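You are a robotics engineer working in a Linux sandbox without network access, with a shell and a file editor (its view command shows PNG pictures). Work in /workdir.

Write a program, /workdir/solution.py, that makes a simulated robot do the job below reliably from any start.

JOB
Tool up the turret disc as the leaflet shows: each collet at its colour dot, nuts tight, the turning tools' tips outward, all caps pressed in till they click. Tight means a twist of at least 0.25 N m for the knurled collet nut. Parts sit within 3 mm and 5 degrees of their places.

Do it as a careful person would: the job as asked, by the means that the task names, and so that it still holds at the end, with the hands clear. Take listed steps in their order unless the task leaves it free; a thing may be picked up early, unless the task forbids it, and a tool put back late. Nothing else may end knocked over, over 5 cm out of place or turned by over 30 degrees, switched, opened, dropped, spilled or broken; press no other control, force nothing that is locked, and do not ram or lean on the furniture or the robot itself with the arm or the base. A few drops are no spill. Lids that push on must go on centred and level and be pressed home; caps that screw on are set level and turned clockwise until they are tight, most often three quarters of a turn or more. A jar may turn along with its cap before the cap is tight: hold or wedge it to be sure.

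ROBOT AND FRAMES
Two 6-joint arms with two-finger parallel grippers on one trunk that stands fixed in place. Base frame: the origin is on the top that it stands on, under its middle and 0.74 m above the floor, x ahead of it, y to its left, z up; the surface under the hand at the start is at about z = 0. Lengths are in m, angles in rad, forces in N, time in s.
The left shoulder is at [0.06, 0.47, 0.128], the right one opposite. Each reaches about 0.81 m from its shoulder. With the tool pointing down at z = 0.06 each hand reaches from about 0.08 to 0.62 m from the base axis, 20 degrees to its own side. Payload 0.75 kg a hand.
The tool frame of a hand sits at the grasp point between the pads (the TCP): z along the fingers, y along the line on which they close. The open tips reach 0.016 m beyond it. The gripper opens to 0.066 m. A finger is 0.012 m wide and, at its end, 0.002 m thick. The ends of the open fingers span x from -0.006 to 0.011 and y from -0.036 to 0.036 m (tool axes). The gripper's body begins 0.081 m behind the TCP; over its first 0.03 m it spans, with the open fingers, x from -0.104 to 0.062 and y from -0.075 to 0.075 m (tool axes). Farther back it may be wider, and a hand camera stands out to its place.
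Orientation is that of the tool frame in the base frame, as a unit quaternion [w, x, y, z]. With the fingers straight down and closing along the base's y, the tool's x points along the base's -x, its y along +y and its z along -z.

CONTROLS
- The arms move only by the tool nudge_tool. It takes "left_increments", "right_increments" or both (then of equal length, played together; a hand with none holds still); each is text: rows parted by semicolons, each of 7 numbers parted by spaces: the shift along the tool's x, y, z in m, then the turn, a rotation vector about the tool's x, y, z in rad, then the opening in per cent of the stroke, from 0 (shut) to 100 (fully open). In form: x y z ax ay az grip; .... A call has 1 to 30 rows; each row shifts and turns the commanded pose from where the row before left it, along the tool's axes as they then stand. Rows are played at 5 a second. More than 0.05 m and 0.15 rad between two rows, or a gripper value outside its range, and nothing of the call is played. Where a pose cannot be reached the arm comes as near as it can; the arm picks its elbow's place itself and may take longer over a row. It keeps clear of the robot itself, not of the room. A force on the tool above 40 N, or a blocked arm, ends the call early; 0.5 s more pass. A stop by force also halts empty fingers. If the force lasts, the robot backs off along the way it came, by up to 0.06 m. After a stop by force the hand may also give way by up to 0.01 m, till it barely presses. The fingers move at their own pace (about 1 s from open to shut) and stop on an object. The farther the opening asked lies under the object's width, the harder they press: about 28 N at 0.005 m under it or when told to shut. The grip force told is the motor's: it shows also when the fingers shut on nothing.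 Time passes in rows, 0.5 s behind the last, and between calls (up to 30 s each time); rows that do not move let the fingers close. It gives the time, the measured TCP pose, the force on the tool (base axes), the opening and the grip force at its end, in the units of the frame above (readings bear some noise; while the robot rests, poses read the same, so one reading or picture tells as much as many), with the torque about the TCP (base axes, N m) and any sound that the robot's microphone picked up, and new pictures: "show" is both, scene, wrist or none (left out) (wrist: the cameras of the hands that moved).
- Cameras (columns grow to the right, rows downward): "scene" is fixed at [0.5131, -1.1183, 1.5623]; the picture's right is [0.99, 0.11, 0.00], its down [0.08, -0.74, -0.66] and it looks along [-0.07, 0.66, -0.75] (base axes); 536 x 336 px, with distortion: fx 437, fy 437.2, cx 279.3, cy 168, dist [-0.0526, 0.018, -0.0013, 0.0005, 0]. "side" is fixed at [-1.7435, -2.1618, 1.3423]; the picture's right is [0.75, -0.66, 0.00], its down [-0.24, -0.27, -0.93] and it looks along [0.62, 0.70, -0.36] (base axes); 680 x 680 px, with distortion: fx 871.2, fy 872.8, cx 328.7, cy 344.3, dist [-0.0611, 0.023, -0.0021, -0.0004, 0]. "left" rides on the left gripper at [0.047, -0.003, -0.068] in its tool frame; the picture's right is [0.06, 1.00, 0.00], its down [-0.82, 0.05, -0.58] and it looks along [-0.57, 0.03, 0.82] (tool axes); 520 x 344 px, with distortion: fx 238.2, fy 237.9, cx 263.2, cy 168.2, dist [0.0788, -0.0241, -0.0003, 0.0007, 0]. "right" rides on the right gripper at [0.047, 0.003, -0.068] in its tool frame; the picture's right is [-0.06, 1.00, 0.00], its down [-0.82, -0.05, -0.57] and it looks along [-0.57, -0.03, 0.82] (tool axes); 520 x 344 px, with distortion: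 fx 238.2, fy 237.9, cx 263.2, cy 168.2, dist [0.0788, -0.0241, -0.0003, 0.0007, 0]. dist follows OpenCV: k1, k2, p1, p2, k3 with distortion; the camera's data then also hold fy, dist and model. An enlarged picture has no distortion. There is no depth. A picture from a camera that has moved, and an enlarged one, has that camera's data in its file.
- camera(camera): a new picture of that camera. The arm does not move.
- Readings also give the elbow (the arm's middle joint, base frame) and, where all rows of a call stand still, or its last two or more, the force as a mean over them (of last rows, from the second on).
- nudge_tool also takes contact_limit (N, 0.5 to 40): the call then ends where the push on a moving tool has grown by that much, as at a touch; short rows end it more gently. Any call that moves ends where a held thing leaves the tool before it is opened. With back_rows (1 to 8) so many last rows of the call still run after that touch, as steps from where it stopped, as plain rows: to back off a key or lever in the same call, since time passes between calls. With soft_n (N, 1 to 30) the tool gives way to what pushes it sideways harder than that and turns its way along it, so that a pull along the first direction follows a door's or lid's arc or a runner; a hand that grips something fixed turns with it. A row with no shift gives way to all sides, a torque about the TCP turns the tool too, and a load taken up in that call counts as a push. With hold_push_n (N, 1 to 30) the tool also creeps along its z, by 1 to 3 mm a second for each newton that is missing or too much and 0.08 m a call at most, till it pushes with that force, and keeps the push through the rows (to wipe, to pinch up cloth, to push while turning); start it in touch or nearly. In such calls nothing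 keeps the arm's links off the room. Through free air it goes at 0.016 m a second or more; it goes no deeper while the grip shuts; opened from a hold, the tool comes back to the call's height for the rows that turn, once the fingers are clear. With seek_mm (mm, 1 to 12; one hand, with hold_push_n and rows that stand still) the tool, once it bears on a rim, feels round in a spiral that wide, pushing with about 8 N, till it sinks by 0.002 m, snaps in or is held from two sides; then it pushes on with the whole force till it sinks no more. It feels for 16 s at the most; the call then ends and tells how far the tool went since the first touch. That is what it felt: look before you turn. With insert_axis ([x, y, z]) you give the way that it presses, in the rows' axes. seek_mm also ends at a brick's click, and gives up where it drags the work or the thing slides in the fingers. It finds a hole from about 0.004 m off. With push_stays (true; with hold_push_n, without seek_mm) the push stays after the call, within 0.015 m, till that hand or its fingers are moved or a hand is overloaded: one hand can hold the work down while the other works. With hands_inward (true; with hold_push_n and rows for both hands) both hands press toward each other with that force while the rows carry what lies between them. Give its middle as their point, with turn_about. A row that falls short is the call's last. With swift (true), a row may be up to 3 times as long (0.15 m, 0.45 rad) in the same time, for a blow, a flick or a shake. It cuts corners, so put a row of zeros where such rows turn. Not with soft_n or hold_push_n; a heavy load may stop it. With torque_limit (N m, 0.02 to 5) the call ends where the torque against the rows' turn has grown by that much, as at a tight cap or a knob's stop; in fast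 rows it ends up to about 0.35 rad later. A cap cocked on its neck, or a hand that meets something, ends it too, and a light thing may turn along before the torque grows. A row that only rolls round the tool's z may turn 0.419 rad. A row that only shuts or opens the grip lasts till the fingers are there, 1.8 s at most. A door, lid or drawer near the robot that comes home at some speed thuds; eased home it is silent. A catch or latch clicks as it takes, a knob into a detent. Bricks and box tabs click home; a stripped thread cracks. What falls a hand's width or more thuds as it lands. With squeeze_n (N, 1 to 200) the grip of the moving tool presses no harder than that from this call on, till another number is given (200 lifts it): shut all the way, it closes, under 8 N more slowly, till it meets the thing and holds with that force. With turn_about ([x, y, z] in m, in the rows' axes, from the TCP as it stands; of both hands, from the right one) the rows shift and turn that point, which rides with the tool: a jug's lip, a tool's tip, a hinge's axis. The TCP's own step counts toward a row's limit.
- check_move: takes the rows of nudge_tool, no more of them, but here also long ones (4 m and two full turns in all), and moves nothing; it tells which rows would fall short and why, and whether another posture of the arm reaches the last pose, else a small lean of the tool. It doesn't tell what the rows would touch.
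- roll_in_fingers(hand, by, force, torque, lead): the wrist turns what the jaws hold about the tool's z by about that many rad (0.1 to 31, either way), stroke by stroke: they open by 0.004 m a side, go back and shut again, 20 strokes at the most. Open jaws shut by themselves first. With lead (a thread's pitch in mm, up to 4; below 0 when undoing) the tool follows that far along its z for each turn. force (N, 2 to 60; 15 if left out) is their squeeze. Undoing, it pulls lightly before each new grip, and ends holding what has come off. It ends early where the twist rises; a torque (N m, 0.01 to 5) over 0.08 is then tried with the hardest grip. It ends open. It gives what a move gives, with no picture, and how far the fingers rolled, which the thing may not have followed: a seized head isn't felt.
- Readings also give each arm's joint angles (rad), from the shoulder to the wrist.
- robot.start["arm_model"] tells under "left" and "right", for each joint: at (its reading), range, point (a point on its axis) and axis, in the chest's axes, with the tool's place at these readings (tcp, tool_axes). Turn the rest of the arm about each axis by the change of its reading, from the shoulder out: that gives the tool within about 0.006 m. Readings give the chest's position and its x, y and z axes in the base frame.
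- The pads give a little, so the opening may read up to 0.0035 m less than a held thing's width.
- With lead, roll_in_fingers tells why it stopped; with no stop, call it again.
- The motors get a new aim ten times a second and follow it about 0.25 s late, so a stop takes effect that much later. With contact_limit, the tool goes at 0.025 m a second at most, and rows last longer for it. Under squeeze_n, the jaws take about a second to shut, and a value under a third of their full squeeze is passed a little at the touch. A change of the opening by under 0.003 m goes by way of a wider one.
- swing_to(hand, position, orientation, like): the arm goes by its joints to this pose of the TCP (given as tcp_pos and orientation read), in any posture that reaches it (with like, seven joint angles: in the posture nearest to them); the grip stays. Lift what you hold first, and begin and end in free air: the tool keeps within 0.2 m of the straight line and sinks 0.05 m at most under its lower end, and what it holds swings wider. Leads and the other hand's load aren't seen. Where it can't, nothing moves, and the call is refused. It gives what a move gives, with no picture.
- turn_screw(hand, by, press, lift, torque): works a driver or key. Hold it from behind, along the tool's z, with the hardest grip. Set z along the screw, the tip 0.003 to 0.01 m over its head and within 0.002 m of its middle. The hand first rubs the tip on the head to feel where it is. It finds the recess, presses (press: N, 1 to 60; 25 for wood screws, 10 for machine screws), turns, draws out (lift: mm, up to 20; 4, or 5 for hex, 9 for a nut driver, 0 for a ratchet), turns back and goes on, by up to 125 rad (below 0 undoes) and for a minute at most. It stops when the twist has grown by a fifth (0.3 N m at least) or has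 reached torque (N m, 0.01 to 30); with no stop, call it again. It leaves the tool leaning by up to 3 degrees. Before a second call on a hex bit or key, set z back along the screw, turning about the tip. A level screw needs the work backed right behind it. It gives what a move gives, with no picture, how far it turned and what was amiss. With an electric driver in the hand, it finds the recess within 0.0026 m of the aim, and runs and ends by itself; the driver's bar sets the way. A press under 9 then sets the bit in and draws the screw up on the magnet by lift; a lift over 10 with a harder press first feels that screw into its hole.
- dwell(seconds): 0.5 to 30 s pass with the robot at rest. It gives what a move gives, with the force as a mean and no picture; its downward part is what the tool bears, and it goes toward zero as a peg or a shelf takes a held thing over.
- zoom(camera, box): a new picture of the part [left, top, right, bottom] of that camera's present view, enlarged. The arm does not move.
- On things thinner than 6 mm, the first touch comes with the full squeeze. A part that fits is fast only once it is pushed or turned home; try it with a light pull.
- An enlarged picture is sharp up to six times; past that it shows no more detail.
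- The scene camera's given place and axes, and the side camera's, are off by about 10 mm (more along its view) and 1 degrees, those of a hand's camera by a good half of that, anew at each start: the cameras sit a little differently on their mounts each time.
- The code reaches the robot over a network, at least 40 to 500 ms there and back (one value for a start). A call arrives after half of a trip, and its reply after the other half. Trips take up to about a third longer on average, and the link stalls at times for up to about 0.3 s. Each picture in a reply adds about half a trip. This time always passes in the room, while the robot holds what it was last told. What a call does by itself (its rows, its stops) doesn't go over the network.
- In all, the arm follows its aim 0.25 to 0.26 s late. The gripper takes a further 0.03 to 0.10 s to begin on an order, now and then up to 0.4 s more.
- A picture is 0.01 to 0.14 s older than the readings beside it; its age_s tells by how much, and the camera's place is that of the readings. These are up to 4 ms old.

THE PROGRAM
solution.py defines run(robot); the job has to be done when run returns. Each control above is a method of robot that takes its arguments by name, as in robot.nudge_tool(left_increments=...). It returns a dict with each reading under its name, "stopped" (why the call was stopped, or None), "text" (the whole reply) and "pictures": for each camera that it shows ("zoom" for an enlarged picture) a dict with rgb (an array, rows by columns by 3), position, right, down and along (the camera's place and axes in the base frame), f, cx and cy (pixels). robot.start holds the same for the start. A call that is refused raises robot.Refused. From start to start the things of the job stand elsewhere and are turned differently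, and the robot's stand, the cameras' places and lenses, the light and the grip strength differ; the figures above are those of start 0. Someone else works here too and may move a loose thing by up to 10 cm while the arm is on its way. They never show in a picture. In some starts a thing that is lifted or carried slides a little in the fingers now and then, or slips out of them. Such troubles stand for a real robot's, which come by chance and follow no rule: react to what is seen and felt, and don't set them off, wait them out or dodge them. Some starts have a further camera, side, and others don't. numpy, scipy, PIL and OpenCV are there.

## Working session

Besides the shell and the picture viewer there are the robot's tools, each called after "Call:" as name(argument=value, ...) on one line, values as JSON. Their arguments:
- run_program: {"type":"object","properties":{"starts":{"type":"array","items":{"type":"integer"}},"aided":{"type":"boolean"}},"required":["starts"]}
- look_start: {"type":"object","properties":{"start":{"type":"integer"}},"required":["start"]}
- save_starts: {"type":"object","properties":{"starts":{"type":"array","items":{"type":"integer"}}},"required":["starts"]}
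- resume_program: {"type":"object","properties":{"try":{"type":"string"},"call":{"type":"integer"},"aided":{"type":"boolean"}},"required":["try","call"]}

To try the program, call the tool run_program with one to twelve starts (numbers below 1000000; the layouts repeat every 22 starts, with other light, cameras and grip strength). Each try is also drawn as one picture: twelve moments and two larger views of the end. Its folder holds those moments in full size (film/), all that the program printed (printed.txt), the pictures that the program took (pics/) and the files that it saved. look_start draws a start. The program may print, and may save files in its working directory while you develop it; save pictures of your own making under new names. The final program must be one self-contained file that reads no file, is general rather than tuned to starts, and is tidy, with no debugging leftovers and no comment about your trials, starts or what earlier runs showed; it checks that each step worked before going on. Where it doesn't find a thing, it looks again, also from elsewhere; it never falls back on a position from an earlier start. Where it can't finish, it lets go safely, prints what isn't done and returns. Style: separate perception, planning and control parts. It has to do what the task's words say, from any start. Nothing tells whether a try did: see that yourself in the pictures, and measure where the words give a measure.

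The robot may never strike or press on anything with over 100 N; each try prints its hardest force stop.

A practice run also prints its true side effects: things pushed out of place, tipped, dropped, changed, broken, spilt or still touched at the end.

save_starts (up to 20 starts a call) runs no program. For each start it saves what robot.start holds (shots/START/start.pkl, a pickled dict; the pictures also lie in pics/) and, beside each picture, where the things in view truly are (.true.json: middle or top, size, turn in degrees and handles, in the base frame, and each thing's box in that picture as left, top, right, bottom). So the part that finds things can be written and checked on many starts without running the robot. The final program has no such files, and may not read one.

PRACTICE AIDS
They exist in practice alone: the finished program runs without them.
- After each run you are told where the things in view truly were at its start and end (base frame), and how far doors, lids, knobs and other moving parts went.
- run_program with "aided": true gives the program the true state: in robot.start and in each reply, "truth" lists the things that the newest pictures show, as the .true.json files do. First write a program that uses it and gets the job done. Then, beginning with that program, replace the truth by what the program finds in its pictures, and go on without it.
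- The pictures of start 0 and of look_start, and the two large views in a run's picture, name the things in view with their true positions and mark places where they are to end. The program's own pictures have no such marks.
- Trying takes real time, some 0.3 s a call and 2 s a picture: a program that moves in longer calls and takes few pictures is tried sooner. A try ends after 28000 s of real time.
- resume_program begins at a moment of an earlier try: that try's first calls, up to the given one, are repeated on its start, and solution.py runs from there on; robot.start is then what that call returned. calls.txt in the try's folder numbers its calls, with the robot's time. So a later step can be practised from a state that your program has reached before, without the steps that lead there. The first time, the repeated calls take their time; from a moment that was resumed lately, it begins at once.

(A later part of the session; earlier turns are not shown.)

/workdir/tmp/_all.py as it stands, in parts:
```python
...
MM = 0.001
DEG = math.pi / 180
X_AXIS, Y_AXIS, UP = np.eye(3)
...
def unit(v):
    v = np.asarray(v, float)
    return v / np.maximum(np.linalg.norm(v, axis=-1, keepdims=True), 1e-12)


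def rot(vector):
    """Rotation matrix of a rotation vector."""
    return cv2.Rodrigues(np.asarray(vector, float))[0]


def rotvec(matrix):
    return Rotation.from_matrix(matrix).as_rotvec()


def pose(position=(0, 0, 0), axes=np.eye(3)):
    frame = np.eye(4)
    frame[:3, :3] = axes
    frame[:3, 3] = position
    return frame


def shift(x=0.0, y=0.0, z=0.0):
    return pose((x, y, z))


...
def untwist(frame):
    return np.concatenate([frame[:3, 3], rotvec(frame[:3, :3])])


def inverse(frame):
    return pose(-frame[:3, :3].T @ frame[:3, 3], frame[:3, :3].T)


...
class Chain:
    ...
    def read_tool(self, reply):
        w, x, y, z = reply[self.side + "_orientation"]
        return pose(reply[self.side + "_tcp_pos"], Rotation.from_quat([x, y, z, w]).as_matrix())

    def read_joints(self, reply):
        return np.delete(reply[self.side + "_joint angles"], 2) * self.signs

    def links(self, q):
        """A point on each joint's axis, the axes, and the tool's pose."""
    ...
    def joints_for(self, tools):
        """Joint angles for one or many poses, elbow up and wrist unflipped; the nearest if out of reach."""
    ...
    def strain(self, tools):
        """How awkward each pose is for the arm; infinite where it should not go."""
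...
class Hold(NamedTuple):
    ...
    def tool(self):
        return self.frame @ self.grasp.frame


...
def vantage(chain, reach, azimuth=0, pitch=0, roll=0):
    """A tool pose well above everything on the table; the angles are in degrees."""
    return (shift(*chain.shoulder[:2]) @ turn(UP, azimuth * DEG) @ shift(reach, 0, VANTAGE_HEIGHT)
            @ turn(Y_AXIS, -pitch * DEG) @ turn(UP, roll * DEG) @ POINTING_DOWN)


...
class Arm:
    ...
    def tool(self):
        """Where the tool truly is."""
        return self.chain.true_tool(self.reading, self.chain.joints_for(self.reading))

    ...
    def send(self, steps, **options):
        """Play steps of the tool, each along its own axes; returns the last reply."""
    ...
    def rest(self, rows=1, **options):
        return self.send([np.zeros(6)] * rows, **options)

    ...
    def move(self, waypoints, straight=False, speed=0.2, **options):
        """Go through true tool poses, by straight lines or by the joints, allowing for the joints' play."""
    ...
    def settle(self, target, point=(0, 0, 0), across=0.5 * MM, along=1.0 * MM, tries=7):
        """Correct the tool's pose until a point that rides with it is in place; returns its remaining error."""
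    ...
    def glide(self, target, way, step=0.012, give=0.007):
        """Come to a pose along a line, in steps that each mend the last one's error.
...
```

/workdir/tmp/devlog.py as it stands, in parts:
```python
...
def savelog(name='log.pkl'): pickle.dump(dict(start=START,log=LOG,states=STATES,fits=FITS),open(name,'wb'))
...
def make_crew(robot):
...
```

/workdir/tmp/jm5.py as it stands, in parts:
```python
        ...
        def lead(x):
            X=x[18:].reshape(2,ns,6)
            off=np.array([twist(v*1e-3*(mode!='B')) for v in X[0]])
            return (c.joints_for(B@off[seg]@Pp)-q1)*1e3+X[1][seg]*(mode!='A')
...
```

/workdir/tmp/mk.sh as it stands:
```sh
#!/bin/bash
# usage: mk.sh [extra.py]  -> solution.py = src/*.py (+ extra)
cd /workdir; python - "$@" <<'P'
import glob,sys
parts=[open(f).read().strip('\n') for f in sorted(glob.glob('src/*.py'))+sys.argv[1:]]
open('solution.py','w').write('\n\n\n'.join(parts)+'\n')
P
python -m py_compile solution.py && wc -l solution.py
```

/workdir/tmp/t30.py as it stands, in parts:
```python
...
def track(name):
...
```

```bash
cd /workdir; for r in 023_start134 023_start135 023_start136; do echo == $r; grep -E "insert|lower|done|seat|held" runs/$r/printed.txt | cut -c1-230; done | head -230
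```

```text
== 023_start134
[123] insert the orange cap in the middle l p0 h11 w52 c0.1 o66
[125]  held 0.60/152 [ 2.   0.3 -0.2] [ 0.1  0.1 -0. ]
[128]  seat disc 0.54/247 [-0.3  0.5 -0.1]
[133]  lower True 0.2,2.0,12(1) 0.3,-0.2,11 -0.9,-1.4,6 -0.3,-0.1,3 0.6,0.4,1
[153] insert the blue cap at station 3 l p0 h15 w32 c0.1 o48
[155]  held 0.66/84 [ 0.1 -0.3  0.8] [0. 0. 0.]
[157]  seat disc 0.55/116 [-0.9  0.6 -0.3]
[165]  lower False -1.8,-0.6,11 -0.4,-0.4,10 -0.9,-1.6,11 -0.5,-1.1,11 1.2,0.2,16(2) 0.5,0.3,15 -1.7,0.1,15(4)
[167]  held 0.70/78 [-0.4 -0.2 -0.5] [0. 0. 0.]
[169]  seat disc 0.51/123 [-1.   0.8 -0.3]
[180]  lower True -1.2,-0.3,13(1) -0.2,-0.7,15 0.4,-0.2,14(1) 0.5,-0.0,6 0.9,0.4,1 0.9,0.6,1 0.6,0.2,1 0.5,-0.0,1(1) 0.6,0.1,1(1)
[199] insert the blue cap at station 6 l p0 h13 w32 c0.2 o48
[201]  held 0.61/85 [-1.  -0.1  1.3] [ 0.3  0.6 -0. ]
[203]  seat disc 0.58/120 [ 1.1 -0.3 -0.7]
[209]  lower True -0.3,0.2,16 0.9,-0.2,11 0.8,-0.1,9 0.9,-0.1,9(1) 0.2,0.4,1 0.3,0.3,1
[231]  held 0.30/52 [ 0.  -0.  -1.1] [  0.  -15.6   0.1]
[254] insert the blue cap at station 8 l p9 h14 w32 c0.2 o48
[256]  held 0.71/88 [-0.1  0.4  2.2] [ 0.4 -1.5  0.1]
[258]  seat disc 0.61/146 [ 0.5  0.1 -0.4]
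[267]  lower True -2.6,-0.4,14 0.4,-0.5,15 1.5,-0.7,14 1.4,-0.2,14 -0.4,0.7,13 -0.2,1.4,9 0.0,0.8,8 -0.1,0.5,8(3) -0.9,0.2,-1 -0.4,0.2,-1
[290] insert the collet holder at station 4 l p-9 h37 w46 c0.0 o62
[292]  held 0.57/207 [ 0.1  0.6 -0.8] [-0.1 -0.  -0.1]
[295]  seat disc 0.56/107 [-0.7 -0.3  0.2]
[311]  lower True -0.3,0.6,35 1.2,0.0,35 -0.8,0.1,33 -2.5,0.0,33 -0.1,-0.6,37(4) -0.0,-0.0,30 0.1,0.4,26 0.2,0.2,18 0.4,0.2,15 0.7,0.3,10(4) 0.2,0.3,6 0.0,0.4,1 1.1,0.2,-0(1) 1.3,0.3,-0(2)
[317]  done 0.61/219 h0.1 [ 0.1 -0.6] tilt 0.3
[332] insert the collet holder at station 2 l p0 h37 w46 c0.1 o62
[335]  held 0.23/210 [ 0.6 -0.1  3.4] [-0.   1.9 -0.2]
[337]  seat disc 0.63/106 [-0.5  1.  -0.3]
[352]  lower True -2.2,1.1,38 0.3,-0.4,32 0.0,-2.6,32 0.8,0.7,33 1.3,-0.3,34 0.4,-1.6,35 0.5,1.4,32(1) -0.5,0.4,28 0.4,0.3,28 1.2,1.1,27(1) 1.4,0.1,21 1.4,0.3,15 1.4,0.1,11 1.7,-0.1,7 1.5,0.0,2 1.7,-0.3,-3
[358]  done 0.50/222 h-0.0 [-0.7  0.4] tilt 1.4
[372] insert the collet holder at station 7 l p0 h36 w46 c0.0 o62
[374]  held 0.49/203 [ 1.9 -0.1  0.9] [-0.7  0.5  0.5]
[376]  seat disc 0.67/263 [ 0.3 -0.1  0.4]
[388]  lower True 0.0,-0.7,36 0.8,-0.1,31 0.5,-0.1,30 -0.4,-0.3,25 -0.4,-0.5,19 -0.3,-0.5,14 -0.6,-0.5,8 -0.4,-0.3,3 -0.6,-0.2,-0 -0.7,-0.2,-1 -0.7,-0.2,-1(2) 0.0,0.0,-1(3)
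[394]  done 0.63/239 h-0.6 [0.1 0.1] tilt 0.4
[404] insert the turning holder at station 5 l p0 h36 w46 c0.0 o62
[406]  held 0.52/159 [-1.  -0.   1.2] [ 0.1 -0.6 -0.1]
[408]  seat disc 0.79/59 [-0.1 -0.6  0.2]
[421]  lower False -0.9,0.6,34 0.3,0.3,30 1.1,-1.9,37 0.2,-1.1,32 -0.8,0.4,33 1.5,-1.5,33(2) 1.1,0.3,28 1.5,-0.3,23 1.0,0.3,17 1.0,-0.2,15(3) 0.7,0.0,12(2) 0.8,0.1,9(3)
[426]  held 0.49/159 [-0.8  0.1 -0.3] [ 0.2 -1.3 -0. ]
[431]  seat disc 0.81/62 [ 0.1 -0.7  0.4]
[445]  lower True 0.4,0.9,36(3) -1.0,-0.4,35 -1.0,-0.4,35 -1.1,-0.3,35 -0.9,1.1,36 2.8,-1.7,33(2) 1.3,0.5,27 1.0,0.7,22 1.2,0.6,15 1.1,0.5,12 0.9,0.5,8(4) 0.4,0.4,3 0.8,0.4,0(2)
[450]  done 0.51/193 h1.2 [ 0.4 -0.3] tilt 0.2
== 023_start135
[201] insert the orange cap in the middle l p0 h11 w52 c0.3 o66
[204]  held 0.65/143 [-2.5 -0.2 -0.5] [-0.1  0.3 -0. ]
[206]  seat disc 0.53/182 [ 0.6 -0.6  1. ]
[212]  lower False -1.9,-3.4,10 -0.8,-2.1,11 0.5,-0.5,14 0.6,1.2,14(3) -1.4,1.1,12(1) -0.2,0.8,7(2)
[216]  held 0.66/134 [ 0.4 -0.3  0. ] [ 0. -0. -0.]
[220]  seat disc 0.55/179 [ 0.7 -0.6  0.6]
[229]  lower True 1.4,0.0,13(1) 0.6,-0.3,10 0.3,1.8,5 -0.0,1.4,5 -0.0,-0.1,3 0.3,0.2,1 0.6,0.5,1(2) 0.6,0.5,1(2)
[381] insert the blue cap at station 3 l p25 h16 w32 c0.8 o48
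[384]  held 0.40/90 [-2.1  0.3  0.7] [  0.  -14.7   0. ]
[386]  seat disc 0.57/89 [ 0.2 -0.6  0.6]
[393]  lower False 2.6,0.2,8 0.7,0.4,13 0.7,0.5,15 0.3,0.5,16 -0.1,-0.0,17(2) -0.6,-0.1,16(3)
[395]  held 0.41/90 [ 0.3  0.3 -0.6] [ 0.  -0.3  0. ]
[398]  seat disc 0.56/90 [ 0.5 -0.4  0.7]
[407]  lower False 0.2,-0.6,15(2) 0.4,0.1,12 -0.4,-1.6,11 -0.1,-0.9,8 -0.2,-0.9,8(3) -0.2,-1.1,8(3)
[411]  held 0.40/90 [-0.   0.5  0.4] [ 0.1 -0.1  0.1]
[414]  seat disc 0.57/92 [ 0.2 -0.4  0.6]
[423]  lower False 1.6,0.2,15 1.8,0.5,10(2) 0.5,-1.0,8(3) 1.5,-0.9,7(3) 1.4,-1.0,7(3) 1.3,-0.9,7(3)
[427]  held 0.41/89 [-0.2  0.3  0.2] [ 0.  -0.1  0. ]
[432]  seat disc 0.59/94 [ 0.3 -0.4  0.7]
[440]  lower False -3.7,-0.7,16 -0.9,1.1,12 -1.8,0.6,15 -1.9,0.6,10 -2.1,-0.0,9(3) -2.1,-0.8,8(3)
[444]  held 0.40/89 [ 0.6  0.5 -0.4] [0.  0.1 0. ]
[448]  seat disc 0.59/88 [ 0.2 -0.2  0.4]
[457]  lower False -0.8,-1.1,16(3) 0.9,1.5,11 1.5,3.0,11 -2.4,2.6,15 -1.1,1.5,14 0.8,1.5,10 2.0,0.1,9(1) 0.6,-0.7,8(2)
[462]  held 0.40/90 [-0.4  0.2  0.3] [ 0.  -0.2  0.1]
[466]  seat disc 0.57/89 [ 0.3 -0.4  0.4]
[471]  lower False -0.4,-1.2,17 -0.0,-2.3,14(2) 0.4,-0.8,8 -0.0,-1.1,8(3)
[475]  held 0.38/90 [ 1.   0.7 -0.2] [0.1 0.3 0.1]
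[480]  seat disc 0.58/93 [ 0.2 -0.3  0.6]
[493]  lower True 2.1,-0.4,14 2.9,-1.4,15 2.9,-1.4,15(1) 3.7,-0.6,13 4.2,0.3,12 1.2,0.2,13 3.1,-0.1,11 3.3,0.1,9 2.2,-0.6,5 2.3,-0.7,4 2.0,-0.7,4(4) 1.6,-0.9,3(4)
[513] insert the blue cap at station 6 l p0 h13 w32 c0.2 o48
[516]  held 0.73/84 [-2.4 -0.3  2.1] [-0.1 -0.1  0. ]
[518]  seat disc 0.56/166 [ 0.7 -1.   0.6]
[528]  lower True -1.1,-3.0,11 0.7,-1.9,11 0.7,0.9,16 0.8,0.4,15(1) 0.5,0.3,15(2) -0.8,0.2,10 -0.7,0.2,9 -0.5,0.2,9(3) -0.6,0.2,9(4) -0.5,-0.2,1(3)
[553] insert the blue cap at station 8 l p0 h15 w32 c0.0 o48
[555]  held 0.77/86 [-0.4 -0.7  1. ] [-0.1  0.2  0. ]
[557]  seat disc 0.61/226 [ 1.4 -1.   0.8]
[565]  lower True 0.5,-0.7,14 0.4,-0.5,14 -0.2,-0.3,14 2.4,-0.3,10 2.3,-0.4,10 -0.5,0.7,8 -1.0,0.1,5 -0.5,0.3,-0
[588] insert the collet holder at station 4 l p-24 h40 w46 c1.0 o62
[591]  held 0.47/213 [-0.3 -0.8 -0.2] [-0.   0.3 -0.3]
[593]  seat disc 0.68/41 [ 0.1 -0.4  0.9]
[603]  lower False -0.1,0.6,32 -1.4,0.6,34 0.4,0.3,35(3) 2.2,0.2,25 0.7,0.5,18 0.5,0.3,12 0.6,0.3,12 0.6,0.3,12(5) 0.5,0.3,12(4)
[610]  held 0.38/212 [-0.4 -0.6  4.9] [-0.3  4.   0.7]
[612]  seat disc 0.75/44 [ 1.  -0.7  0.9]
[622]  lower False 0.1,0.1,12 -2.1,-0.1,14 -2.2,-0.2,14 -4.5,-0.1,16 -4.7,-0.1,16 -4.5,-0.2,16 -3.0,-0.2,17 -1.2,-0.3,13 -0.7,-0.3,12(5) -0.7,-0.5,11(5)
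[626]  held 0.52/219 [-1.  -0.5  3.2] [-0.1  0.2  0.5]
[626] insert the collet holder at station 4 l p-28 h46 w46 c1.2 o62
[628]  held 0.51/218 [ 0.4 -0.7  0.5] [-0.1  0.1  0.4]
[630]  seat disc 0.70/42 [ 0.7 -0.5  0.8]
[636]  lower False 1.6,-0.6,37(2) 0.4,-0.2,35(1) -1.8,0.0,34(1) 0.4,1.0,37(7)
[638]  held 0.52/217 [-0.3 -0.6 -0.1] [-0.2 -0.1  0.3]
[641]  seat disc 0.74/43 [ 0.9 -0.5  0.9]
[652]  lower False -1.3,1.7,35 0.2,1.8,38(2) 0.7,0.8,35 -0.8,-0.0,34 0.4,-1.1,33 0.8,-0.2,26 0.7,-0.0,20 0.8,-0.1,15 0.5,-0.1,15(3) 0.3,-0.0,14(4)
[657]  held 0.31/220 [ 0.  -0.2  3.9] [-0.5  1.2  0.3]
[659]  seat disc 0.71/42 [ 0.7 -0.5  0.7]
[675]  lower True 1.9,-0.5,36(3) 2.0,-0.5,33 3.1,-0.1,32 3.2,0.1,31 2.0,0.3,25 1.2,-0.0,19 2.2,0.1,16(2) 3.3,0.1,15(2) 1.2,0.1,5 1.4,-0.1,1 3.1,0.1,0(2) 3.1,0.1,0(5)
[680]  done 0.61/200 h1.7 [ 0.8 -0.7] tilt 0.7
[697] insert the collet holder at station 2 l p15 h37 w46 c0.5 o62
[699]  held 0.59/131 [-0.6  0.3 -0.3] [-0. -0. -0.]
[701]  seat disc 0.75/163 [ 0.7 -0.   0.3]
[711]  lower False 1.0,1.4,31 -0.4,0.7,30 -0.5,0.7,37 -1.2,-0.6,38 -1.0,-1.0,36 -0.1,-0.1,34 -0.6,0.2,30 -0.3,0.0,28 -0.4,-0.1,28(3) -0.3,-0.0,28(3)
[714]  held 0.58/133 [-0.   0.3 -0.4] [-0.1 -0.1  0.2]
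[716]  seat disc 0.74/171 [ 1.  -0.2  0.6]
[727]  lower True -0.3,-0.3,36(2) 0.2,0.2,27 0.1,0.1,27(4) -0.3,0.4,22 -0.3,-0.2,18 -0.1,-0.0,13 -0.1,-0.0,7 -0.2,-0.1,3(2) -0.3,-0.2,1(2)
[732]  done 0.90/179 h0.8 [0.2 0. ] tilt 0.1
[746] insert the collet holder at station 7 l p24 h41 w46 c0.4 o62
[748]  held 0.41/156 [-3.1 -0.6  6. ] [-0.2  0.7  0.6]
[750]  seat disc 0.66/76 [ 0.8 -0.8  0.2]
[763]  lower True -1.8,-1.9,33 -0.2,-0.5,29 -0.5,-0.7,37 0.0,-0.2,37 -0.4,0.7,32(1) 0.3,0.4,28 0.5,0.4,27 0.8,0.7,25 0.5,0.3,21(3) 0.5,0.4,14(1) 0.7,0.7,8 0.8,0.4,2 0.5,0.3,-1(2)
[768]  done 0.68/218 h-0.3 [ 0.4 -0. ] tilt 0.2
[779] insert the turning holder at station 5 l p25 h40 w46 c0.9 o62
[783]  held 0.71/82 [-0.7  0.4  0.2] [ 0.  -0.3  0.4]
[785]  seat disc 0.54/109 [-0.  -0.5  0.5]
[791]  lower False 1.1,-0.8,31 0.3,-0.6,28 0.5,0.0,34 -0.8,0.7,31 -0.7,0.7,30 -0.8,0.0,30(5)
[794]  held 0.53/82 [-0.3  0.4 -0.8] [-0.  -0.2  0.5]
[797]  seat disc 0.60/107 [ 0.1 -0.4  0.4]
[813]  lower True 0.3,-0.5,37 -0.8,-0.8,36 -0.7,-0.6,36 0.3,0.8,36 0.3,0.9,36 0.3,0.8,36 -0.7,2.4,36 -0.9,1.0,35(2) 2.0,-0.6,29 1.7,-0.6,24 1.5,-0.4,18(3) 1.3,-0.5,11 0.9,-0.2,6 0.8,-0.4,1 0.2,0.0,1(2) -0.1,-0.0,1(4)
[819]  done 0.67/192 h1.4 [ 0.7 -0.2] tilt 0.4
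[872]  held 0.42/130 [ 0.8  0.4 -0.3] [-0.2  0.6  0.7]
[889] insert the turning holder at station 1 r p-15 h62 w32 c0.3 o48
[893]  held 0.46/174 [-0.2  0.7  0.8] [ 0.   0.1 -0. ]
[895]  seat disc 0.56/116 [ 0.6  0.4 -0.1]
[908]  lower False -0.3,3.1,33 -2.0,-0.5,33 0.3,-1.3,32 -2.0,0.3,33 0.6,-0.2,36 0.1,-0.4,32 0.7,-0.6,31 0.6,-0.0,26(2) 0.8,-0.2,25(3) 0.9,-0.3,21(3) 0.9,-0.4,20(3)
[911]  held 0.47/174 [-0.1  0.6 -0.2] [ 0.2 -0.8  0. ]
[916]  seat disc 0.54/122 [ 0.7  0.5 -0.1]
[931]  lower True -0.2,-0.1,32 -0.4,0.5,35 -0.2,-0.6,37 0.6,-1.9,36 0.4,-0.8,34 0.2,0.1,31(2) 0.1,0.6,27 0.2,0.3,21(1) 0.4,0.2,15 0.5,-0.0,13(2) 0.2,-0.1,4 0.7,-0.0,2 0.5,-0.2,2(2) 0.6,-0.2,2(4)
[937]  done 0.58/209 h1.0 [-0.2  0.4] tilt 0.2
[949] insert the red collet at station 2 r p0 h25 w25 c0.6 o41
[951]  held 0.65/106 [-0.4  0.8 -0.1] [ 0.2 -0.6 -0. ]
[953]  seat disc 0.68/212 [ 0.6 -0.   0.3]
[954]  seat collet holder 0.44/179 [-0.5  0.3 -0.5]
[965]  lower True 0.4,-0.2,26 0.1,0.3,26 0.7,-0.2,23 1.3,-0.2,19 0.5,0.2,16 0.5,-0.3,13 -0.3,-1.0,8 -0.5,-0.5,2 -0.3,-0.6,2(3) -0.0,-0.8,1(4)
[970]  done 0.69/167 h1.2 [-0.  -0.2] tilt 1.1
[982] insert the yellow collet at station 4 r p29 h28 w25 c1.1 o41
[985]  held 0.86/92 [-0.6  0.5 -0.7] [0.2 0.6 0.2]
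[987]  seat disc 0.58/180 [1.8 0.2 0.9]
[988]  seat collet holder 0.69/51 [ 0.5 -0.4 -0.2]
[1005]  lower True 1.2,-3.2,29 1.0,-3.0,23 -0.4,0.7,24 1.5,-1.4,24 -0.1,1.6,27 0.7,1.2,28 0.5,1.6,24 0.6,-0.3,24(1) 0.6,-1.3,23(1) -1.7,1.3,20 -0.9,0.3,17 -0.7,-0.6,13 -0.1,-0.0,7 -0.4,1.0,4 -0.1,0.7,1(1) -0.6,0.7,1(3) -0.7,0.6,1(
[1010]  done 0.41/167 h0.6 [0.6 0.3] tilt 0.3
[1025] insert the green collet at station 7 r p49 h29 w25 c3.0 o41
[1028]  held 0.67/138 [-1.4  0.4 -0.7] [0.1 0.7 0.3]
[1030]  seat disc 0.63/55 [ 1.1 -0.3  0.4]
[1031]  seat collet holder 0.54/114 [ 0.1  0.3 -0.1]
[1038]  lower False -0.6,-0.1,28(1) 0.2,-0.7,24 0.7,-1.0,27 0.7,-0.8,27 -0.1,-0.1,28 -0.3,1.3,27(5)
[1042]  held 0.68/149 [ 3.3  0.4 -2.1] [0.2 0.5 0.4]
[1047]  seat disc 0.63/63 [ 1.3 -0.2  0.4]
[1048]  seat collet holder 0.56/88 [ 0.1  0.5 -0.3]
[1056]  lower False 0.4,-0.3,21 -0.1,-0.3,23 0.3,0.8,28 1.1,1.3,22 0.4,1.8,21(4)
[1060]  held 0.65/139 [-3.4  0.6  1.8] [ 0.1 -1.3  0.3]
[1062]  seat disc 0.68/55 [ 1.4 -0.2  0.4]
[1063]  seat collet holder 0.57/120 [ 0.   0.2 -0.4]
[1071]  lower False 1.0,-0.3,28 1.0,-0.2,28(1) 2.0,-0.2,24 2.4,0.5,23 1.6,0.9,20 1.7,0.8,16(3) 2.1,-0.3,15(5)
[1075]  held 0.69/139 [0.4 0.3 0.9] [0.1 1.  0.3]
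[1080]  seat disc 0.64/58 [ 1.3 -0.5  0.5]
[1081]  seat collet holder 0.53/112 [-0.   0.2 -0.1]
[1093]  lower True -1.0,-0.1,27 -1.3,0.7,22 -1.2,1.0,19 -1.9,0.2,13 -1.6,-0.3,8 -1.5,1.1,3 -1.0,0.8,1(1) -1.2,0.8,1(1) -1.9,0.9,1(4) -2.6,0.8,0(3)
[1099]  done 0.52/161 h2.8 [ 1.2 -0.4] tilt 1.3
== 023_start136
[128] insert the orange cap in the middle l p0 h12 w52 c0.0 o66
[130]  held 0.59/150 [ 1.4 -0.1 -0.5] [-0.   0.4  0. ]
[132]  seat disc 0.59/188 [-0.1 -0.1  0. ]
[137]  lower True 0.7,-0.8,13 -0.1,-0.6,11 0.0,-0.2,7 0.1,-0.1,4 0.2,-0.1,1(1)
[187] insert the blue cap at station 3 l p-4 h15 w32 c0.1 o48
[189]  held 0.65/77 [ 0.2  0.  -0.2] [ 0.3  0.2 -0. ]
[191]  seat disc 0.67/84 [-0.8 -0.2  0.3]
[200]  lower False -0.6,1.5,14 -0.5,0.3,6 -0.7,-0.6,14 -0.3,-2.0,13 -2.1,-0.6,13 0.3,0.1,16(2) -0.0,-0.4,14(2)
[202]  held 0.65/77 [-0.3  0.  -0.9] [ 0.3  0.  -0. ]
[204]  seat disc 0.67/93 [-0.7  0.2  0.5]
[210]  lower True -0.2,0.1,13 0.5,0.4,10 0.6,0.3,6 0.2,0.5,6(1) 0.2,0.3,4(4) 0.2,0.2,1(1)
[231] insert the blue cap at station 6 l p0 h13 w32 c0.2 o48
[233]  held 0.67/83 [-1.2 -0.   0.5] [-0.2  0.3  0. ]
[235]  seat disc 0.67/90 [ 0.7 -0.9 -0.4]
[242]  lower True -1.0,-0.7,13 0.8,-0.3,13 0.7,-0.2,13 0.2,0.3,8 0.1,0.4,5 0.2,-0.1,1 0.2,0.1,-0
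[263] insert the blue cap at station 8 l p0 h14 w32 c0.1 o48
[265]  held 0.63/88 [1.2 0.3 1.4] [-0.1  0.  -0. ]
[267]  seat disc 0.62/203 [ 0.3 -0.2  0.3]
[276]  lower False -1.1,0.0,13 -0.5,-1.2,12 -2.2,0.1,12 -0.1,0.4,13 1.7,0.0,10 1.7,0.0,10 1.7,-0.0,10(3) 1.7,-0.0,10(3)
[279]  held 0.63/83 [-0.4  0.4 -1. ] [ 0.  -0.5  0. ]
[282]  seat disc 0.64/229 [ 0.1 -0.3  0.1]
[289]  lower False 0.1,-0.7,15 -0.5,-0.4,14 0.6,0.2,12 1.0,0.1,10(1) 0.9,0.1,10(2) 0.7,-0.1,10(2)
[292]  held 0.63/87 [-0.   0.2  0.1] [-0.1 -0.1 -0. ]
[295]  seat disc 0.62/241 [-0.  -0.1  0.5]
[301]  lower False 2.7,0.2,16 1.2,0.4,14 2.1,0.7,11 2.2,0.3,11(2) 2.0,0.2,10(2)
[304]  held 0.63/85 [-0.2  0.2  0.1] [-0. -0. -0.]
[307]  seat disc 0.65/215 [ 0.1 -0.1  0.2]
[316]  lower True -0.8,-0.2,15 -2.2,0.2,14 -3.6,0.5,14 -2.4,0.1,16 -1.1,0.0,15 -1.7,0.5,11 -0.6,-0.4,8 -0.5,-0.3,5 -0.1,-0.3,1(1)
[341] insert the collet holder at station 4 l p-9 h40 w46 c0.1 o62
[343]  held 0.54/210 [0.2 0.  1.2] [ 0.4  0.4 -0.6]
[345]  seat disc 0.59/68 [-0.8 -0.3  0.3]
[356]  lower False 0.1,1.9,34 0.2,0.4,29 -1.8,0.9,32 -1.5,-0.5,31 0.8,0.2,28(2) 1.0,0.3,25 1.0,0.0,24 0.9,0.4,23(4) 1.0,0.1,19(5)
[359]  held 0.49/189 [-0.  -0.  -0.9] [ 0.4 -3.5 -0.2]
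[361]  seat disc 0.60/73 [-0.8 -0.2  0.1]
[371]  lower False -1.4,1.1,35(1) 0.9,-0.2,35(2) -1.0,-0.0,32 -0.8,0.1,32 0.5,0.2,30(1) 0.8,0.1,30 0.6,0.1,30 0.7,0.1,30(3)
[373]  held 0.52/190 [-0.4  0.1 -0.6] [ 0.4  0.1 -0.3]
[375]  seat disc 0.59/77 [-0.8 -0.   0.2]
[388]  lower True 0.7,1.4,37(1) 2.8,-0.9,38 0.8,0.1,30 1.7,0.3,37 0.9,0.0,30(1) 0.7,0.1,19 1.4,-0.1,14 1.0,-0.2,6 1.4,-0.2,4 1.4,-0.4,4(2) 1.5,-0.1,3(3) 1.7,-0.3,1(5)
[393]  done 0.55/242 h0.4 [ 0.1 -1. ] tilt 0.4
[407] insert the collet holder at station 2 l p0 h36 w46 c0.0 o62
[409]  held 0.50/186 [ 1.5 -0.6 -0.6] [0.3 0.4 0.1]
[411]  seat disc 0.73/69 [-0.4  0.6  0. ]
[423]  lower True 1.0,0.5,35 -0.4,0.5,35 -0.4,0.3,28 0.3,0.3,24(1) -0.3,0.4,17 0.3,0.3,12 0.3,0.1,6 -0.0,0.4,1 0.1,0.7,1 0.2,0.7,1(4) 0.2,0.7,0(3)
[429]  done 0.69/223 h0.4 [-0.7  0.3] tilt 0.2
[443] insert the collet holder at station 7 l p0 h36 w46 c0.0 o62
[446]  held 0.58/189 [2.2 0.  1. ] [0.3 1.1 0.1]
[448]  seat disc 0.65/240 [ 0.2 -0.3  0.4]
[466]  lower True -1.8,-2.5,33 -1.5,-1.3,31 -2.3,-0.8,33 -0.6,0.0,35 0.3,0.5,37 0.8,1.4,34 1.4,1.4,33 0.5,0.9,30(1) -0.4,0.2,27 -0.2,0.4,21 -0.1,0.7,14 -0.1,0.2,9 -0.2,0.2,5 -0.2,0.2,0 -0.3,0.3,-1 -0.3,0.3,-1(2) -0.1,0.4,-1(2) -0.
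[471]  done 0.69/232 h-0.4 [0.2 0. ] tilt 0.1
```

```bash
cd /workdir; cat > tmp/e10.py <<'E'
def run(robot):
    crew,_=make_crew(robot); arm=crew.arms[0]; ch=arm.chain
    T=shift(z=-.13)@vantage(ch,.42,-35,0); arm.move([T]); arm.rest(25); arm.rest(25,show='wrist'); c=ch.joints_for(arm.reading)
    for j in (5,3,4):
        for k in range(30):
            d=np.zeros(6); d[j]=1.5e-3*(1 if k<18 else -1)
            arm.send([untwist(inverse(ch.links(c)[2])@ch.links(c+d)[2])],show='wrist'); c=c+d
    savelog()
E
tmp/mk.sh tmp/devlog.py tmp/e10.py
```

```text
2716 solution.py
```

Call:
run_program(starts=[134])

```text
start 134: the program ran to its end; ended at 94 s after 93 calls; force stops 0; side effects: none; picture: runs/028_start134/film.png
truly, at the start (base frame, m): collet holder middle [0.551, 0.37, 0.037], turned -135.0 degrees; red collet middle [0.411, -0.119, 0.038], turned -72.0 degrees; gold spot drill middle [0.467, -0.078, 0.037], turned -72.0 degrees; collet holder middle [0.577, 0.532, 0.037], turned -146.0 degrees; yellow collet middle [0.434, -0.19, 0.038], turned -72.0 degrees; black twist drill middle [0.482, -0.124, 0.042], turned -72.0 degrees; collet holder middle [0.212, 0.186, 0.037], turned -2.0 degrees; green collet middle [0.457, -0.261, 0.038], turned -72.0 degrees; silver reamer middle [0.497, -0.17, 0.041], turned -72.0 degrees; turning holder middle [0.112, 0.249, 0.037], turned -118.0 degrees; black facing tool middle [0.503, -0.218, 0.039], turned -72.0 degrees; turning holder middle [0.247, 0.434, 0.023], turned -122.0 degrees; silver threading tool middle [0.519, -0.264, 0.039], turned -72.0 degrees; knurled collet nut middle [0.283, -0.006, 0.013], turned 79.0 degrees; knurled collet nut middle [0.223, -0.078,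 0.013], turned 31.0 degrees; knurled collet nut middle [0.324, -0.26, 0.013], turned -10.0 degrees
truly, at the end (base frame, m): collet holder middle [0.551, 0.37, 0.037], turned -135.0 degrees; red collet middle [0.411, -0.119, 0.038], turned -72.0 degrees; gold spot drill middle [0.467, -0.078, 0.037], turned -72.0 degrees; collet holder middle [0.577, 0.532, 0.037], turned -146.0 degrees; yellow collet middle [0.434, -0.19, 0.038], turned -72.0 degrees; black twist drill middle [0.482, -0.124, 0.042], turned -72.0 degrees; collet holder middle [0.212, 0.186, 0.037], turned -2.0 degrees; green collet middle [0.457, -0.261, 0.038], turned -72.0 degrees; silver reamer middle [0.497, -0.17, 0.041], turned -72.0 degrees; turning holder middle [0.112, 0.249, 0.037], turned -118.0 degrees; black facing tool middle [0.503, -0.218, 0.039], turned -72.0 degrees; turning holder middle [0.247, 0.434, 0.023], turned -122.0 degrees; silver threading tool middle [0.519, -0.264, 0.039], turned -72.0 degrees; knurled collet nut middle [0.283, -0.006, 0.013], turned 79.0 degrees; knurled collet nut middle [0.223, -0.078, 0.013], turned 31.0 degrees; knurled collet nut middle [0.324, -0.26, 0.013], turned -10.0 degrees
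```

```bash
cd /workdir; cat > tmp/t35.py <<'E'
__name__='x'
exec(open('/workdir/tmp/t30.py').read())
np.set_printoptions(precision=0,suppress=True,linewidth=250,formatter=dict(float=lambda x:'%4.1f'%x))
R,o=track('028_start134'); ch=R.chains['left']
ns=sorted(R.files); print(ns[:3],len(ns))
G=[cv2.GaussianBlur(cv2.imread(R.files[n],0),(0,0),1) for n in ns]
for b,j in enumerate((5,3,4)):
    g0=G[b*30]; m=np.zeros_like(g0); m[10:170,10:-10]=255
    p=cv2.goodFeaturesToTrack(g0,200,.02,6,mask=m); out=[]
    for g in G[b*30+1:b*30+31]:
        q,st,_=cv2.calcOpticalFlowPyrLK(g0,g,p,None,winSize=(15,15)); d=(q-p)[:,0]
        out.append(np.median(d,axis=0))
    out=np.array(out); k=np.abs(out).max(0).argmax(); 
    J=np.array([ch.read_joints(R.log[n][3])[j] for n in ns[b*30:b*30+31]])*1e3; Q=np.array([ch.joints_for(ch.read_tool(R.log[n][3]))[j] for n in ns[b*30:b*30+31]])*1e3
    print('joint',J[1:]-J[0]); print('pose ',Q[1:]-Q[0]); print('image',out[:,k]/out[:,k][np.abs(out[:,k]).argmax()]*(J-J[0]).max()); print()
print([ (R.log[n][3]['left_orientation']) for n in ns[:31]])
E
python tmp/t35.py
```

```text
[3, 4, 5] 91
joint [ 0.0  0.0  0.0  2.0  9.0 11.0 11.0 11.0 11.0 11.0 23.0 23.0 23.0 23.0 23.0 23.0 32.0 32.0 32.0 32.0 32.0 27.0 27.0 27.0 27.0 27.0 27.0 21.0 21.0 21.0]
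pose  [ 0.2  0.2  0.2  0.8 10.1 10.2  9.1 11.4 11.4 11.6 21.5 21.5 21.5 21.5 21.5 21.7 32.1 32.0 32.1 32.1 30.9 27.4 27.8 27.8 27.9 27.9 28.1 21.0 21.0 21.2]
image [-0.9  3.7  4.1  4.9 -7.4 -9.6 -24.6 -20.5 -14.7 -20.3  1.5  5.5  4.3  3.2  6.2 10.2 23.6 29.9 17.3 31.3 32.0 12.9 16.4 16.5 17.6 19.7 24.0 -6.9 19.3 24.1]

joint [ 0.0  7.0  7.0  7.0  7.0  7.0  7.0  7.0 14.0 14.0 14.0 14.0 14.0 23.0 23.0 24.0 24.0 24.0 24.0 24.0 24.0 24.0 24.0 24.0 23.0 23.0 17.0 17.0 17.0 17.0]
pose  [-0.0  5.7  5.2  5.7  5.7  5.7  5.7  5.7 11.5 13.4 13.4 13.4 13.4 22.9 22.9 22.9 22.9 22.9 22.9 22.9 22.9 22.9 22.9 22.9 21.1 21.1 17.2 17.2 17.2 16.5]
image [ 0.1  6.3  6.5  6.8  7.2  6.9  7.3  6.5 12.0 13.0 13.1 12.4 13.3 23.9 23.0 23.2 23.8 23.9 23.5 23.8 24.0 23.9 23.8 23.5 21.7 21.1 18.9 19.0 19.4 18.8]

joint [ 0.0  4.0  4.0  4.0  4.0  9.0  9.0  9.0 14.0 14.0 14.0 20.0 20.0 20.0 20.0 25.0 25.0 25.0 25.0 25.0 25.0 25.0 25.0 25.0 26.0 18.0 18.0 18.0 18.0 16.0]
pose  [ 0.0  6.9  6.9  6.7  6.4 11.0 10.6 10.6 14.3 14.6 14.6 19.2 19.2 19.1 19.1 22.3 22.0 21.9 24.6 24.6 24.5 24.6 24.9 25.6 26.1 19.2 19.0 19.0 19.0 16.4]
image [ 0.5  4.9  4.6  4.9  5.3 10.0  9.7  9.7 14.8 14.2 14.5 18.8 19.3 19.2 20.1 25.2 24.5 25.8 25.8 25.9 26.0 25.4 25.7 24.8 25.1 17.5 15.8 15.8 16.2 15.6]

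[[-0.004, 0.301, 0.954, -0.001], [-0.004, 0.301, 0.954, -0.001], [-0.004, 0.301, 0.954, -0.001], [-0.004, 0.301, 0.954, -0.001], [-0.004, 0.301, 0.953, -0.001], [-0.003, 0.305, 0.952, -0.002], [-0.003, 0.305, 0.952, -0.002], [-0.001, 0.305, 0.952, -0.002], [-0.002, 0.306, 0.952, -0.002], [-0.002, 0.306, 0.952, -0.002], [-0.002, 0.306, 0.952, -0.002], [-0.002, 0.31, 0.951, -0.002], [-0.002, 0.31, 0.951, -0.002], [-0.002, 0.31, 0.951, -0.002], [-0.002, 0.31, 0.951, -0.002], [-0.002, 0.31, 0.951, -0.002], [-0.002, 0.31, 0.951, -0.002], [-0.004, 0.314, 0.949, -0.003], [-0.004, 0.314, 0.949, -0.003], [-0.004, 0.314, 0.949, -0.003], [-0.004, 0.314, 0.949, -0.003], [-0.004, 0.314, 0.949, -0.002], [-0.003, 0.312, 0.95, -0.003], [-0.004, 0.312, 0.95, -0.003], [-0.004, 0.312, 0.95, -0.003], [-0.004, 0.312, 0.95, -0.003], [-0.004, 0.312, 0.95, -0.003], [-0.004, 0.312, 0.95, -0.003], [-0.004, 0.309, 0.951, -0.002], [-0.004, 0.309, 0.951, -0.002], [-0.004, 0.309, 0.951, -0.002]]
```

```bash
cd /workdir; cp -r src tmp/src_ctx6; cat > tmp/e11.py <<'E'
def nudge(arm,offset):
    ch=arm.chain; command=ch.links(ch.joints_for(arm.reading)+arm.lead)[2]
    goal=ch.joints_for(shift(*offset)@command)
    arm.send([np.r_[offset@command[:3,:3],0,0,0]])
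    arm.lead=goal-ch.joints_for(arm.reading)
def push(arm):
    ch=arm.chain; q=ch.joints_for(arm.reading)
    return (ch.links(q+arm.lead)[2]-ch.links(q+np.clip(arm.lead,-arm.PLAY,arm.PLAY))[2])[:3,3]
def wls(arm,want,tiltw):
    ch=arm.chain; q=ch.joints_for(arm.reading); P,A,T=ch.links(q)
    J=np.vstack([np.cross(A,T[:3,3]-P).T,A.T]); W=np.diag([1,1,.35,tiltw,tiltw,tiltw])/MM
    best=(np.inf,)
    for free in itertools.product((0,1),repeat=5):
        m=np.r_[free,1]>0; d=np.zeros(6); d[m]=np.linalg.lstsq(W@J[:,m],W@want,rcond=None)[0]
        slack=np.maximum(0,arm.PLAY*.8-np.sign(d)*arm.lead)*m
        c=np.sum((W@(J@d-want))**2)+np.sum((W@J*(slack*.2+.0006*m))[:3]**2)
        if c<best[0]: best=(c,d,slack)
    _,d,slack=best; goal=q+arm.lead+d+np.sign(d)*slack
    arm.send([untwist(inverse(ch.links(q+arm.lead)[2])@ch.links(goal)[2])]); arm.lead=goal-ch.joints_for(arm.reading)
OUT=[]
def descend(arm,T,var):
    n0=CALLS[0]; rows=[]; ch=arm.chain
    if var=='A':
        arm.glide(shift(z=.009)@T,-UP,give=.02); arm.settle(shift(z=.004)@T,across=.5*MM,along=2*MM,tries=5); arm.move([shift(z=-.001)@T],straight=True,speed=.07); rows.append((T-arm.tool)[:3,3])
    else:
        for k in range(16):
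            e=(T-arm.tool)[:3,3]; h=-e[2]; lat=e*(1,1,0); rows.append(e)
            if h<0.3*MM: break
            step=min(5*MM,h+MM)
            if np.linalg.norm(lat)>.7*MM and k<12: step=np.clip(h-4*MM,.5*MM,5*MM)
            if var=='E':
                wls(arm,np.r_[lat-UP*step,rotvec(T[:3,:3]@arm.tool[:3,:3].T)],.04); continue
            q=ch.joints_for(arm.reading); wrist=ch.links(q)[0][3]-ch.shoulder; t=unit(np.cross(UP,wrist)); r=np.hypot(*wrist[:2]); rad=np.cross(t,UP)
            et,er=lat@t,lat@rad
            if abs(et)<.4*MM: et=0
            elif var in 'CD': et+=np.sign(et)*max(0,.002-np.sign(et)*arm.lead[0])*r
            if var=='D': er*=.7
            nudge(arm,t*et+rad*er-UP*step)
    rows.append(push(arm))
    OUT.append((var,CALLS[0]-n0,np.array(rows),T,arm.tool))
def run(robot):
    crew,_=make_crew(robot); arm=crew.arms[0]; ch=arm.chain; rng=np.random.default_rng(int(robot.start['left_tcp_pos'][0]*1e4))
    for trial in range(10):
        while True:
            lean=rng.choice([0,0,10,25,40])*DEG; az=rng.uniform(0,6.28)
            T=shift(z=-.15)@vantage(ch,rng.uniform(.25,.55),rng.uniform(-50,-25),0,rng.uniform(-60,60))
            T=pose(T[:3,3],rot(np.array([np.cos(az),np.sin(az),0])*lean)@T[:3,:3])
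            if ch.strain(T)<1.5 and ch.strain(shift(z=.06)@T)<2: break
        for var in 'ABCDE':
            away=shift(*rng.uniform(-.03,.03,2),.06)@T
            if not np.isfinite(ch.strain(away)): away=shift(z=.05)@T
            arm.move([away,shift(z=.018)@T]); descend(arm,T,var)
    pickle.dump(OUT,open('out.pkl','wb')); savelog()
E
tmp/mk.sh tmp/devlog.py tmp/e11.py
```

```text
2761 solution.py
```

Call:
run_program(starts=[134,135,136])

```text
start 134: the program ran to its end; ended at 336 s after 327 calls; force stops 0; side effects: none; picture: runs/029_start134/film.png
truly, at the start (base frame, m): collet holder middle [0.551, 0.37, 0.037], turned -135.0 degrees; red collet middle [0.411, -0.119, 0.038], turned -72.0 degrees; gold spot drill middle [0.467, -0.078, 0.037], turned -72.0 degrees; collet holder middle [0.577, 0.532, 0.037], turned -146.0 degrees; yellow collet middle [0.434, -0.19, 0.038], turned -72.0 degrees; black twist drill middle [0.482, -0.124, 0.042], turned -72.0 degrees; collet holder middle [0.212, 0.186, 0.037], turned -2.0 degrees; green collet middle [0.457, -0.261, 0.038], turned -72.0 degrees; silver reamer middle [0.497, -0.17, 0.041], turned -72.0 degrees; turning holder middle [0.112, 0.249, 0.037], turned -118.0 degrees; black facing tool middle [0.503, -0.218, 0.039], turned -72.0 degrees; turning holder middle [0.247, 0.434, 0.023], turned -122.0 degrees; silver threading tool middle [0.519, -0.264, 0.039], turned -72.0 degrees; knurled collet nut middle [0.283, -0.006, 0.013], turned 79.0 degrees; knurled collet nut middle [0.223, -0.078, 0.013], turned 31.0 degrees; knurled collet nut middle [0.324, -0.26, 0.013], turned -10.0 degrees
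truly, at the end (base frame, m): collet holder middle [0.551, 0.37, 0.037], turned -135.0 degrees; red collet middle [0.411, -0.119, 0.038], turned -72.0 degrees; gold spot drill middle [0.467, -0.078, 0.037], turned -72.0 degrees; collet holder middle [0.577, 0.532, 0.037], turned -146.0 degrees; yellow collet middle [0.434, -0.19, 0.038], turned -72.0 degrees; black twist drill middle [0.482, -0.124, 0.042], turned -72.0 degrees; collet holder middle [0.212, 0.186, 0.037], turned -2.0 degrees; green collet middle [0.457, -0.261, 0.038], turned -72.0 degrees; silver reamer middle [0.497, -0.17, 0.041], turned -72.0 degrees; turning holder middle [0.112, 0.249, 0.037], turned -118.0 degrees; black facing tool middle [0.503, -0.218, 0.039], turned -72.0 degrees; turning holder middle [0.247, 0.434, 0.023], turned -122.0 degrees; silver threading tool middle [0.519, -0.264, 0.039], turned -72.0 degrees; knurled collet nut middle [0.283, -0.006, 0.013], turned 79.0 degrees; knurled collet nut middle [0.223, -0.078, 0.013], turned 31.0 degrees; knurled collet nut middle [0.324, -0.26, 0.013], turned -10.0 degrees

start 135: the program ran to its end; ended at 305 s after 289 calls; force stops 0; side effects: none; picture: runs/029_start135/film.png
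truly, at the start (base frame, m): collet holder middle [0.481, 0.511, 0.037], turned -53.0 degrees; red collet middle [0.358, -0.136, 0.038], turned -85.0 degrees; gold spot drill middle [0.422, -0.109, 0.037], turned -85.0 degrees; collet holder middle [0.271, 0.349, 0.023], turned 96.0 degrees; yellow collet middle [0.364, -0.21, 0.038], turned -85.0 degrees; black twist drill middle [0.426, -0.157, 0.042], turned -85.0 degrees; collet holder middle [0.347, 0.536, 0.037], turned 22.0 degrees; green collet middle [0.37, -0.285, 0.038], turned -85.0 degrees; silver reamer middle [0.43, -0.205, 0.041], turned -85.0 degrees; turning holder middle [0.224, 0.221, 0.037], turned -36.0 degrees; black facing tool middle [0.425, -0.254, 0.039], turned -85.0 degrees; turning holder middle [0.608, 0.326, 0.037], turned 14.0 degrees; silver threading tool middle [0.429, -0.302, 0.039], turned -85.0 degrees; knurled collet nut middle [0.104, -0.032, 0.013], turned -40.0 degrees; knurled collet nut middle [0.248, -0.217, 0.013], turned 91.0 degrees; knurled collet nut middle [0.098, -0.297, 0.013], turned 165.0 degrees
truly, at the end (base frame, m): collet holder middle [0.481, 0.511, 0.037], turned -53.0 degrees; red collet middle [0.358, -0.136, 0.038], turned -85.0 degrees; gold spot drill middle [0.422, -0.109, 0.037], turned -85.0 degrees; collet holder middle [0.271, 0.349, 0.023], turned 96.0 degrees; yellow collet middle [0.364, -0.21, 0.038], turned -85.0 degrees; black twist drill middle [0.426, -0.157, 0.042], turned -85.0 degrees; collet holder middle [0.347, 0.536, 0.037], turned 22.0 degrees; green collet middle [0.37, -0.285, 0.038], turned -85.0 degrees; silver reamer middle [0.43, -0.205, 0.041], turned -85.0 degrees; turning holder middle [0.224, 0.221, 0.037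], turned -36.0 degrees; black facing tool middle [0.425, -0.254, 0.039], turned -85.0 degrees; turning holder middle [0.608, 0.326, 0.037], turned 14.0 degrees; silver threading tool middle [0.429, -0.302, 0.039], turned -85.0 degrees; knurled collet nut middle [0.104, -0.032, 0.013], turned -40.0 degrees; knurled collet nut middle [0.248, -0.217, 0.013], turned 91.0 degrees; knurled collet nut middle [0.098, -0.297, 0.013], turned 165.0 degrees

start 136: the program ran to its end; ended at 354 s after 330 calls; force stops 0; side effects: none; picture: runs/029_start136/film.png
truly, at the start (base frame, m): collet holder middle [0.213, 0.578, 0.037], turned 139.0 degrees; red collet middle [0.358, -0.083, 0.038], turned -99.0 degrees; gold spot drill middle [0.427, -0.073, 0.037], turned -99.0 degrees; collet holder middle [0.561, 0.367, 0.037], turned 66.0 degrees; yellow collet middle [0.346, -0.157, 0.038], turned -99.0 degrees; black twist drill middle [0.419, -0.121, 0.042], turned -99.0 degrees; collet holder middle [0.18, 0.227, 0.037], turned 45.0 degrees; green collet middle [0.334, -0.231, 0.038], turned -99.0 degrees; silver reamer middle [0.412, -0.168, 0.041], turned -99.0 degrees; turning holder middle [0.424, 0.543, 0.037], turned 37.0 degrees; black facing tool middle [0.395, -0.214, 0.039], turned -99.0 degrees; turning holder middle [0.478, 0.175, 0.037], turned -24.0 degrees; silver threading tool middle [0.388, -0.261, 0.039], turned -99.0 degrees; knurled collet nut middle [0.095, -0.085, 0.013], turned 25.0 degrees; knurled collet nut middle [0.231, -0.224, 0.013], turned -78.0 degrees; knurled collet nut middle [0.124, -0.214, 0.013], turned 70.0 degrees
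truly, at the end (base frame, m): collet holder middle [0.213, 0.578, 0.037], turned 139.0 degrees; red collet middle [0.358, -0.083, 0.038], turned -99.0 degrees; gold spot drill middle [0.427, -0.073, 0.037], turned -99.0 degrees; collet holder middle [0.561, 0.367, 0.037], turned 66.0 degrees; yellow collet middle [0.346, -0.157, 0.038], turned -99.0 degrees; black twist drill middle [0.419, -0.121, 0.042], turned -99.0 degrees; collet holder middle [0.18, 0.227, 0.037], turned 45.0 degrees; green collet middle [0.334, -0.231, 0.038], turned -99.0 degrees; silver reamer middle [0.412, -0.168, 0.041], turned -99.0 degrees; turning holder middle [0.424, 0.543, 0.037], turned 37.0 degrees; black facing tool middle [0.395, -0.214, 0.039], turned -99.0 degrees; turning holder middle [0.478, 0.175, 0.037], turned -24.0 degrees; silver threading tool middle [0.388, -0.261, 0.039], turned -99.0 degrees; knurled collet nut middle [0.095, -0.085, 0.013], turned 25.0 degrees; knurled collet nut middle [0.231, -0.224, 0.013], turned -78.0 degrees; knurled collet nut middle [0.124, -0.214, 0.013], turned 70.0 degrees
```

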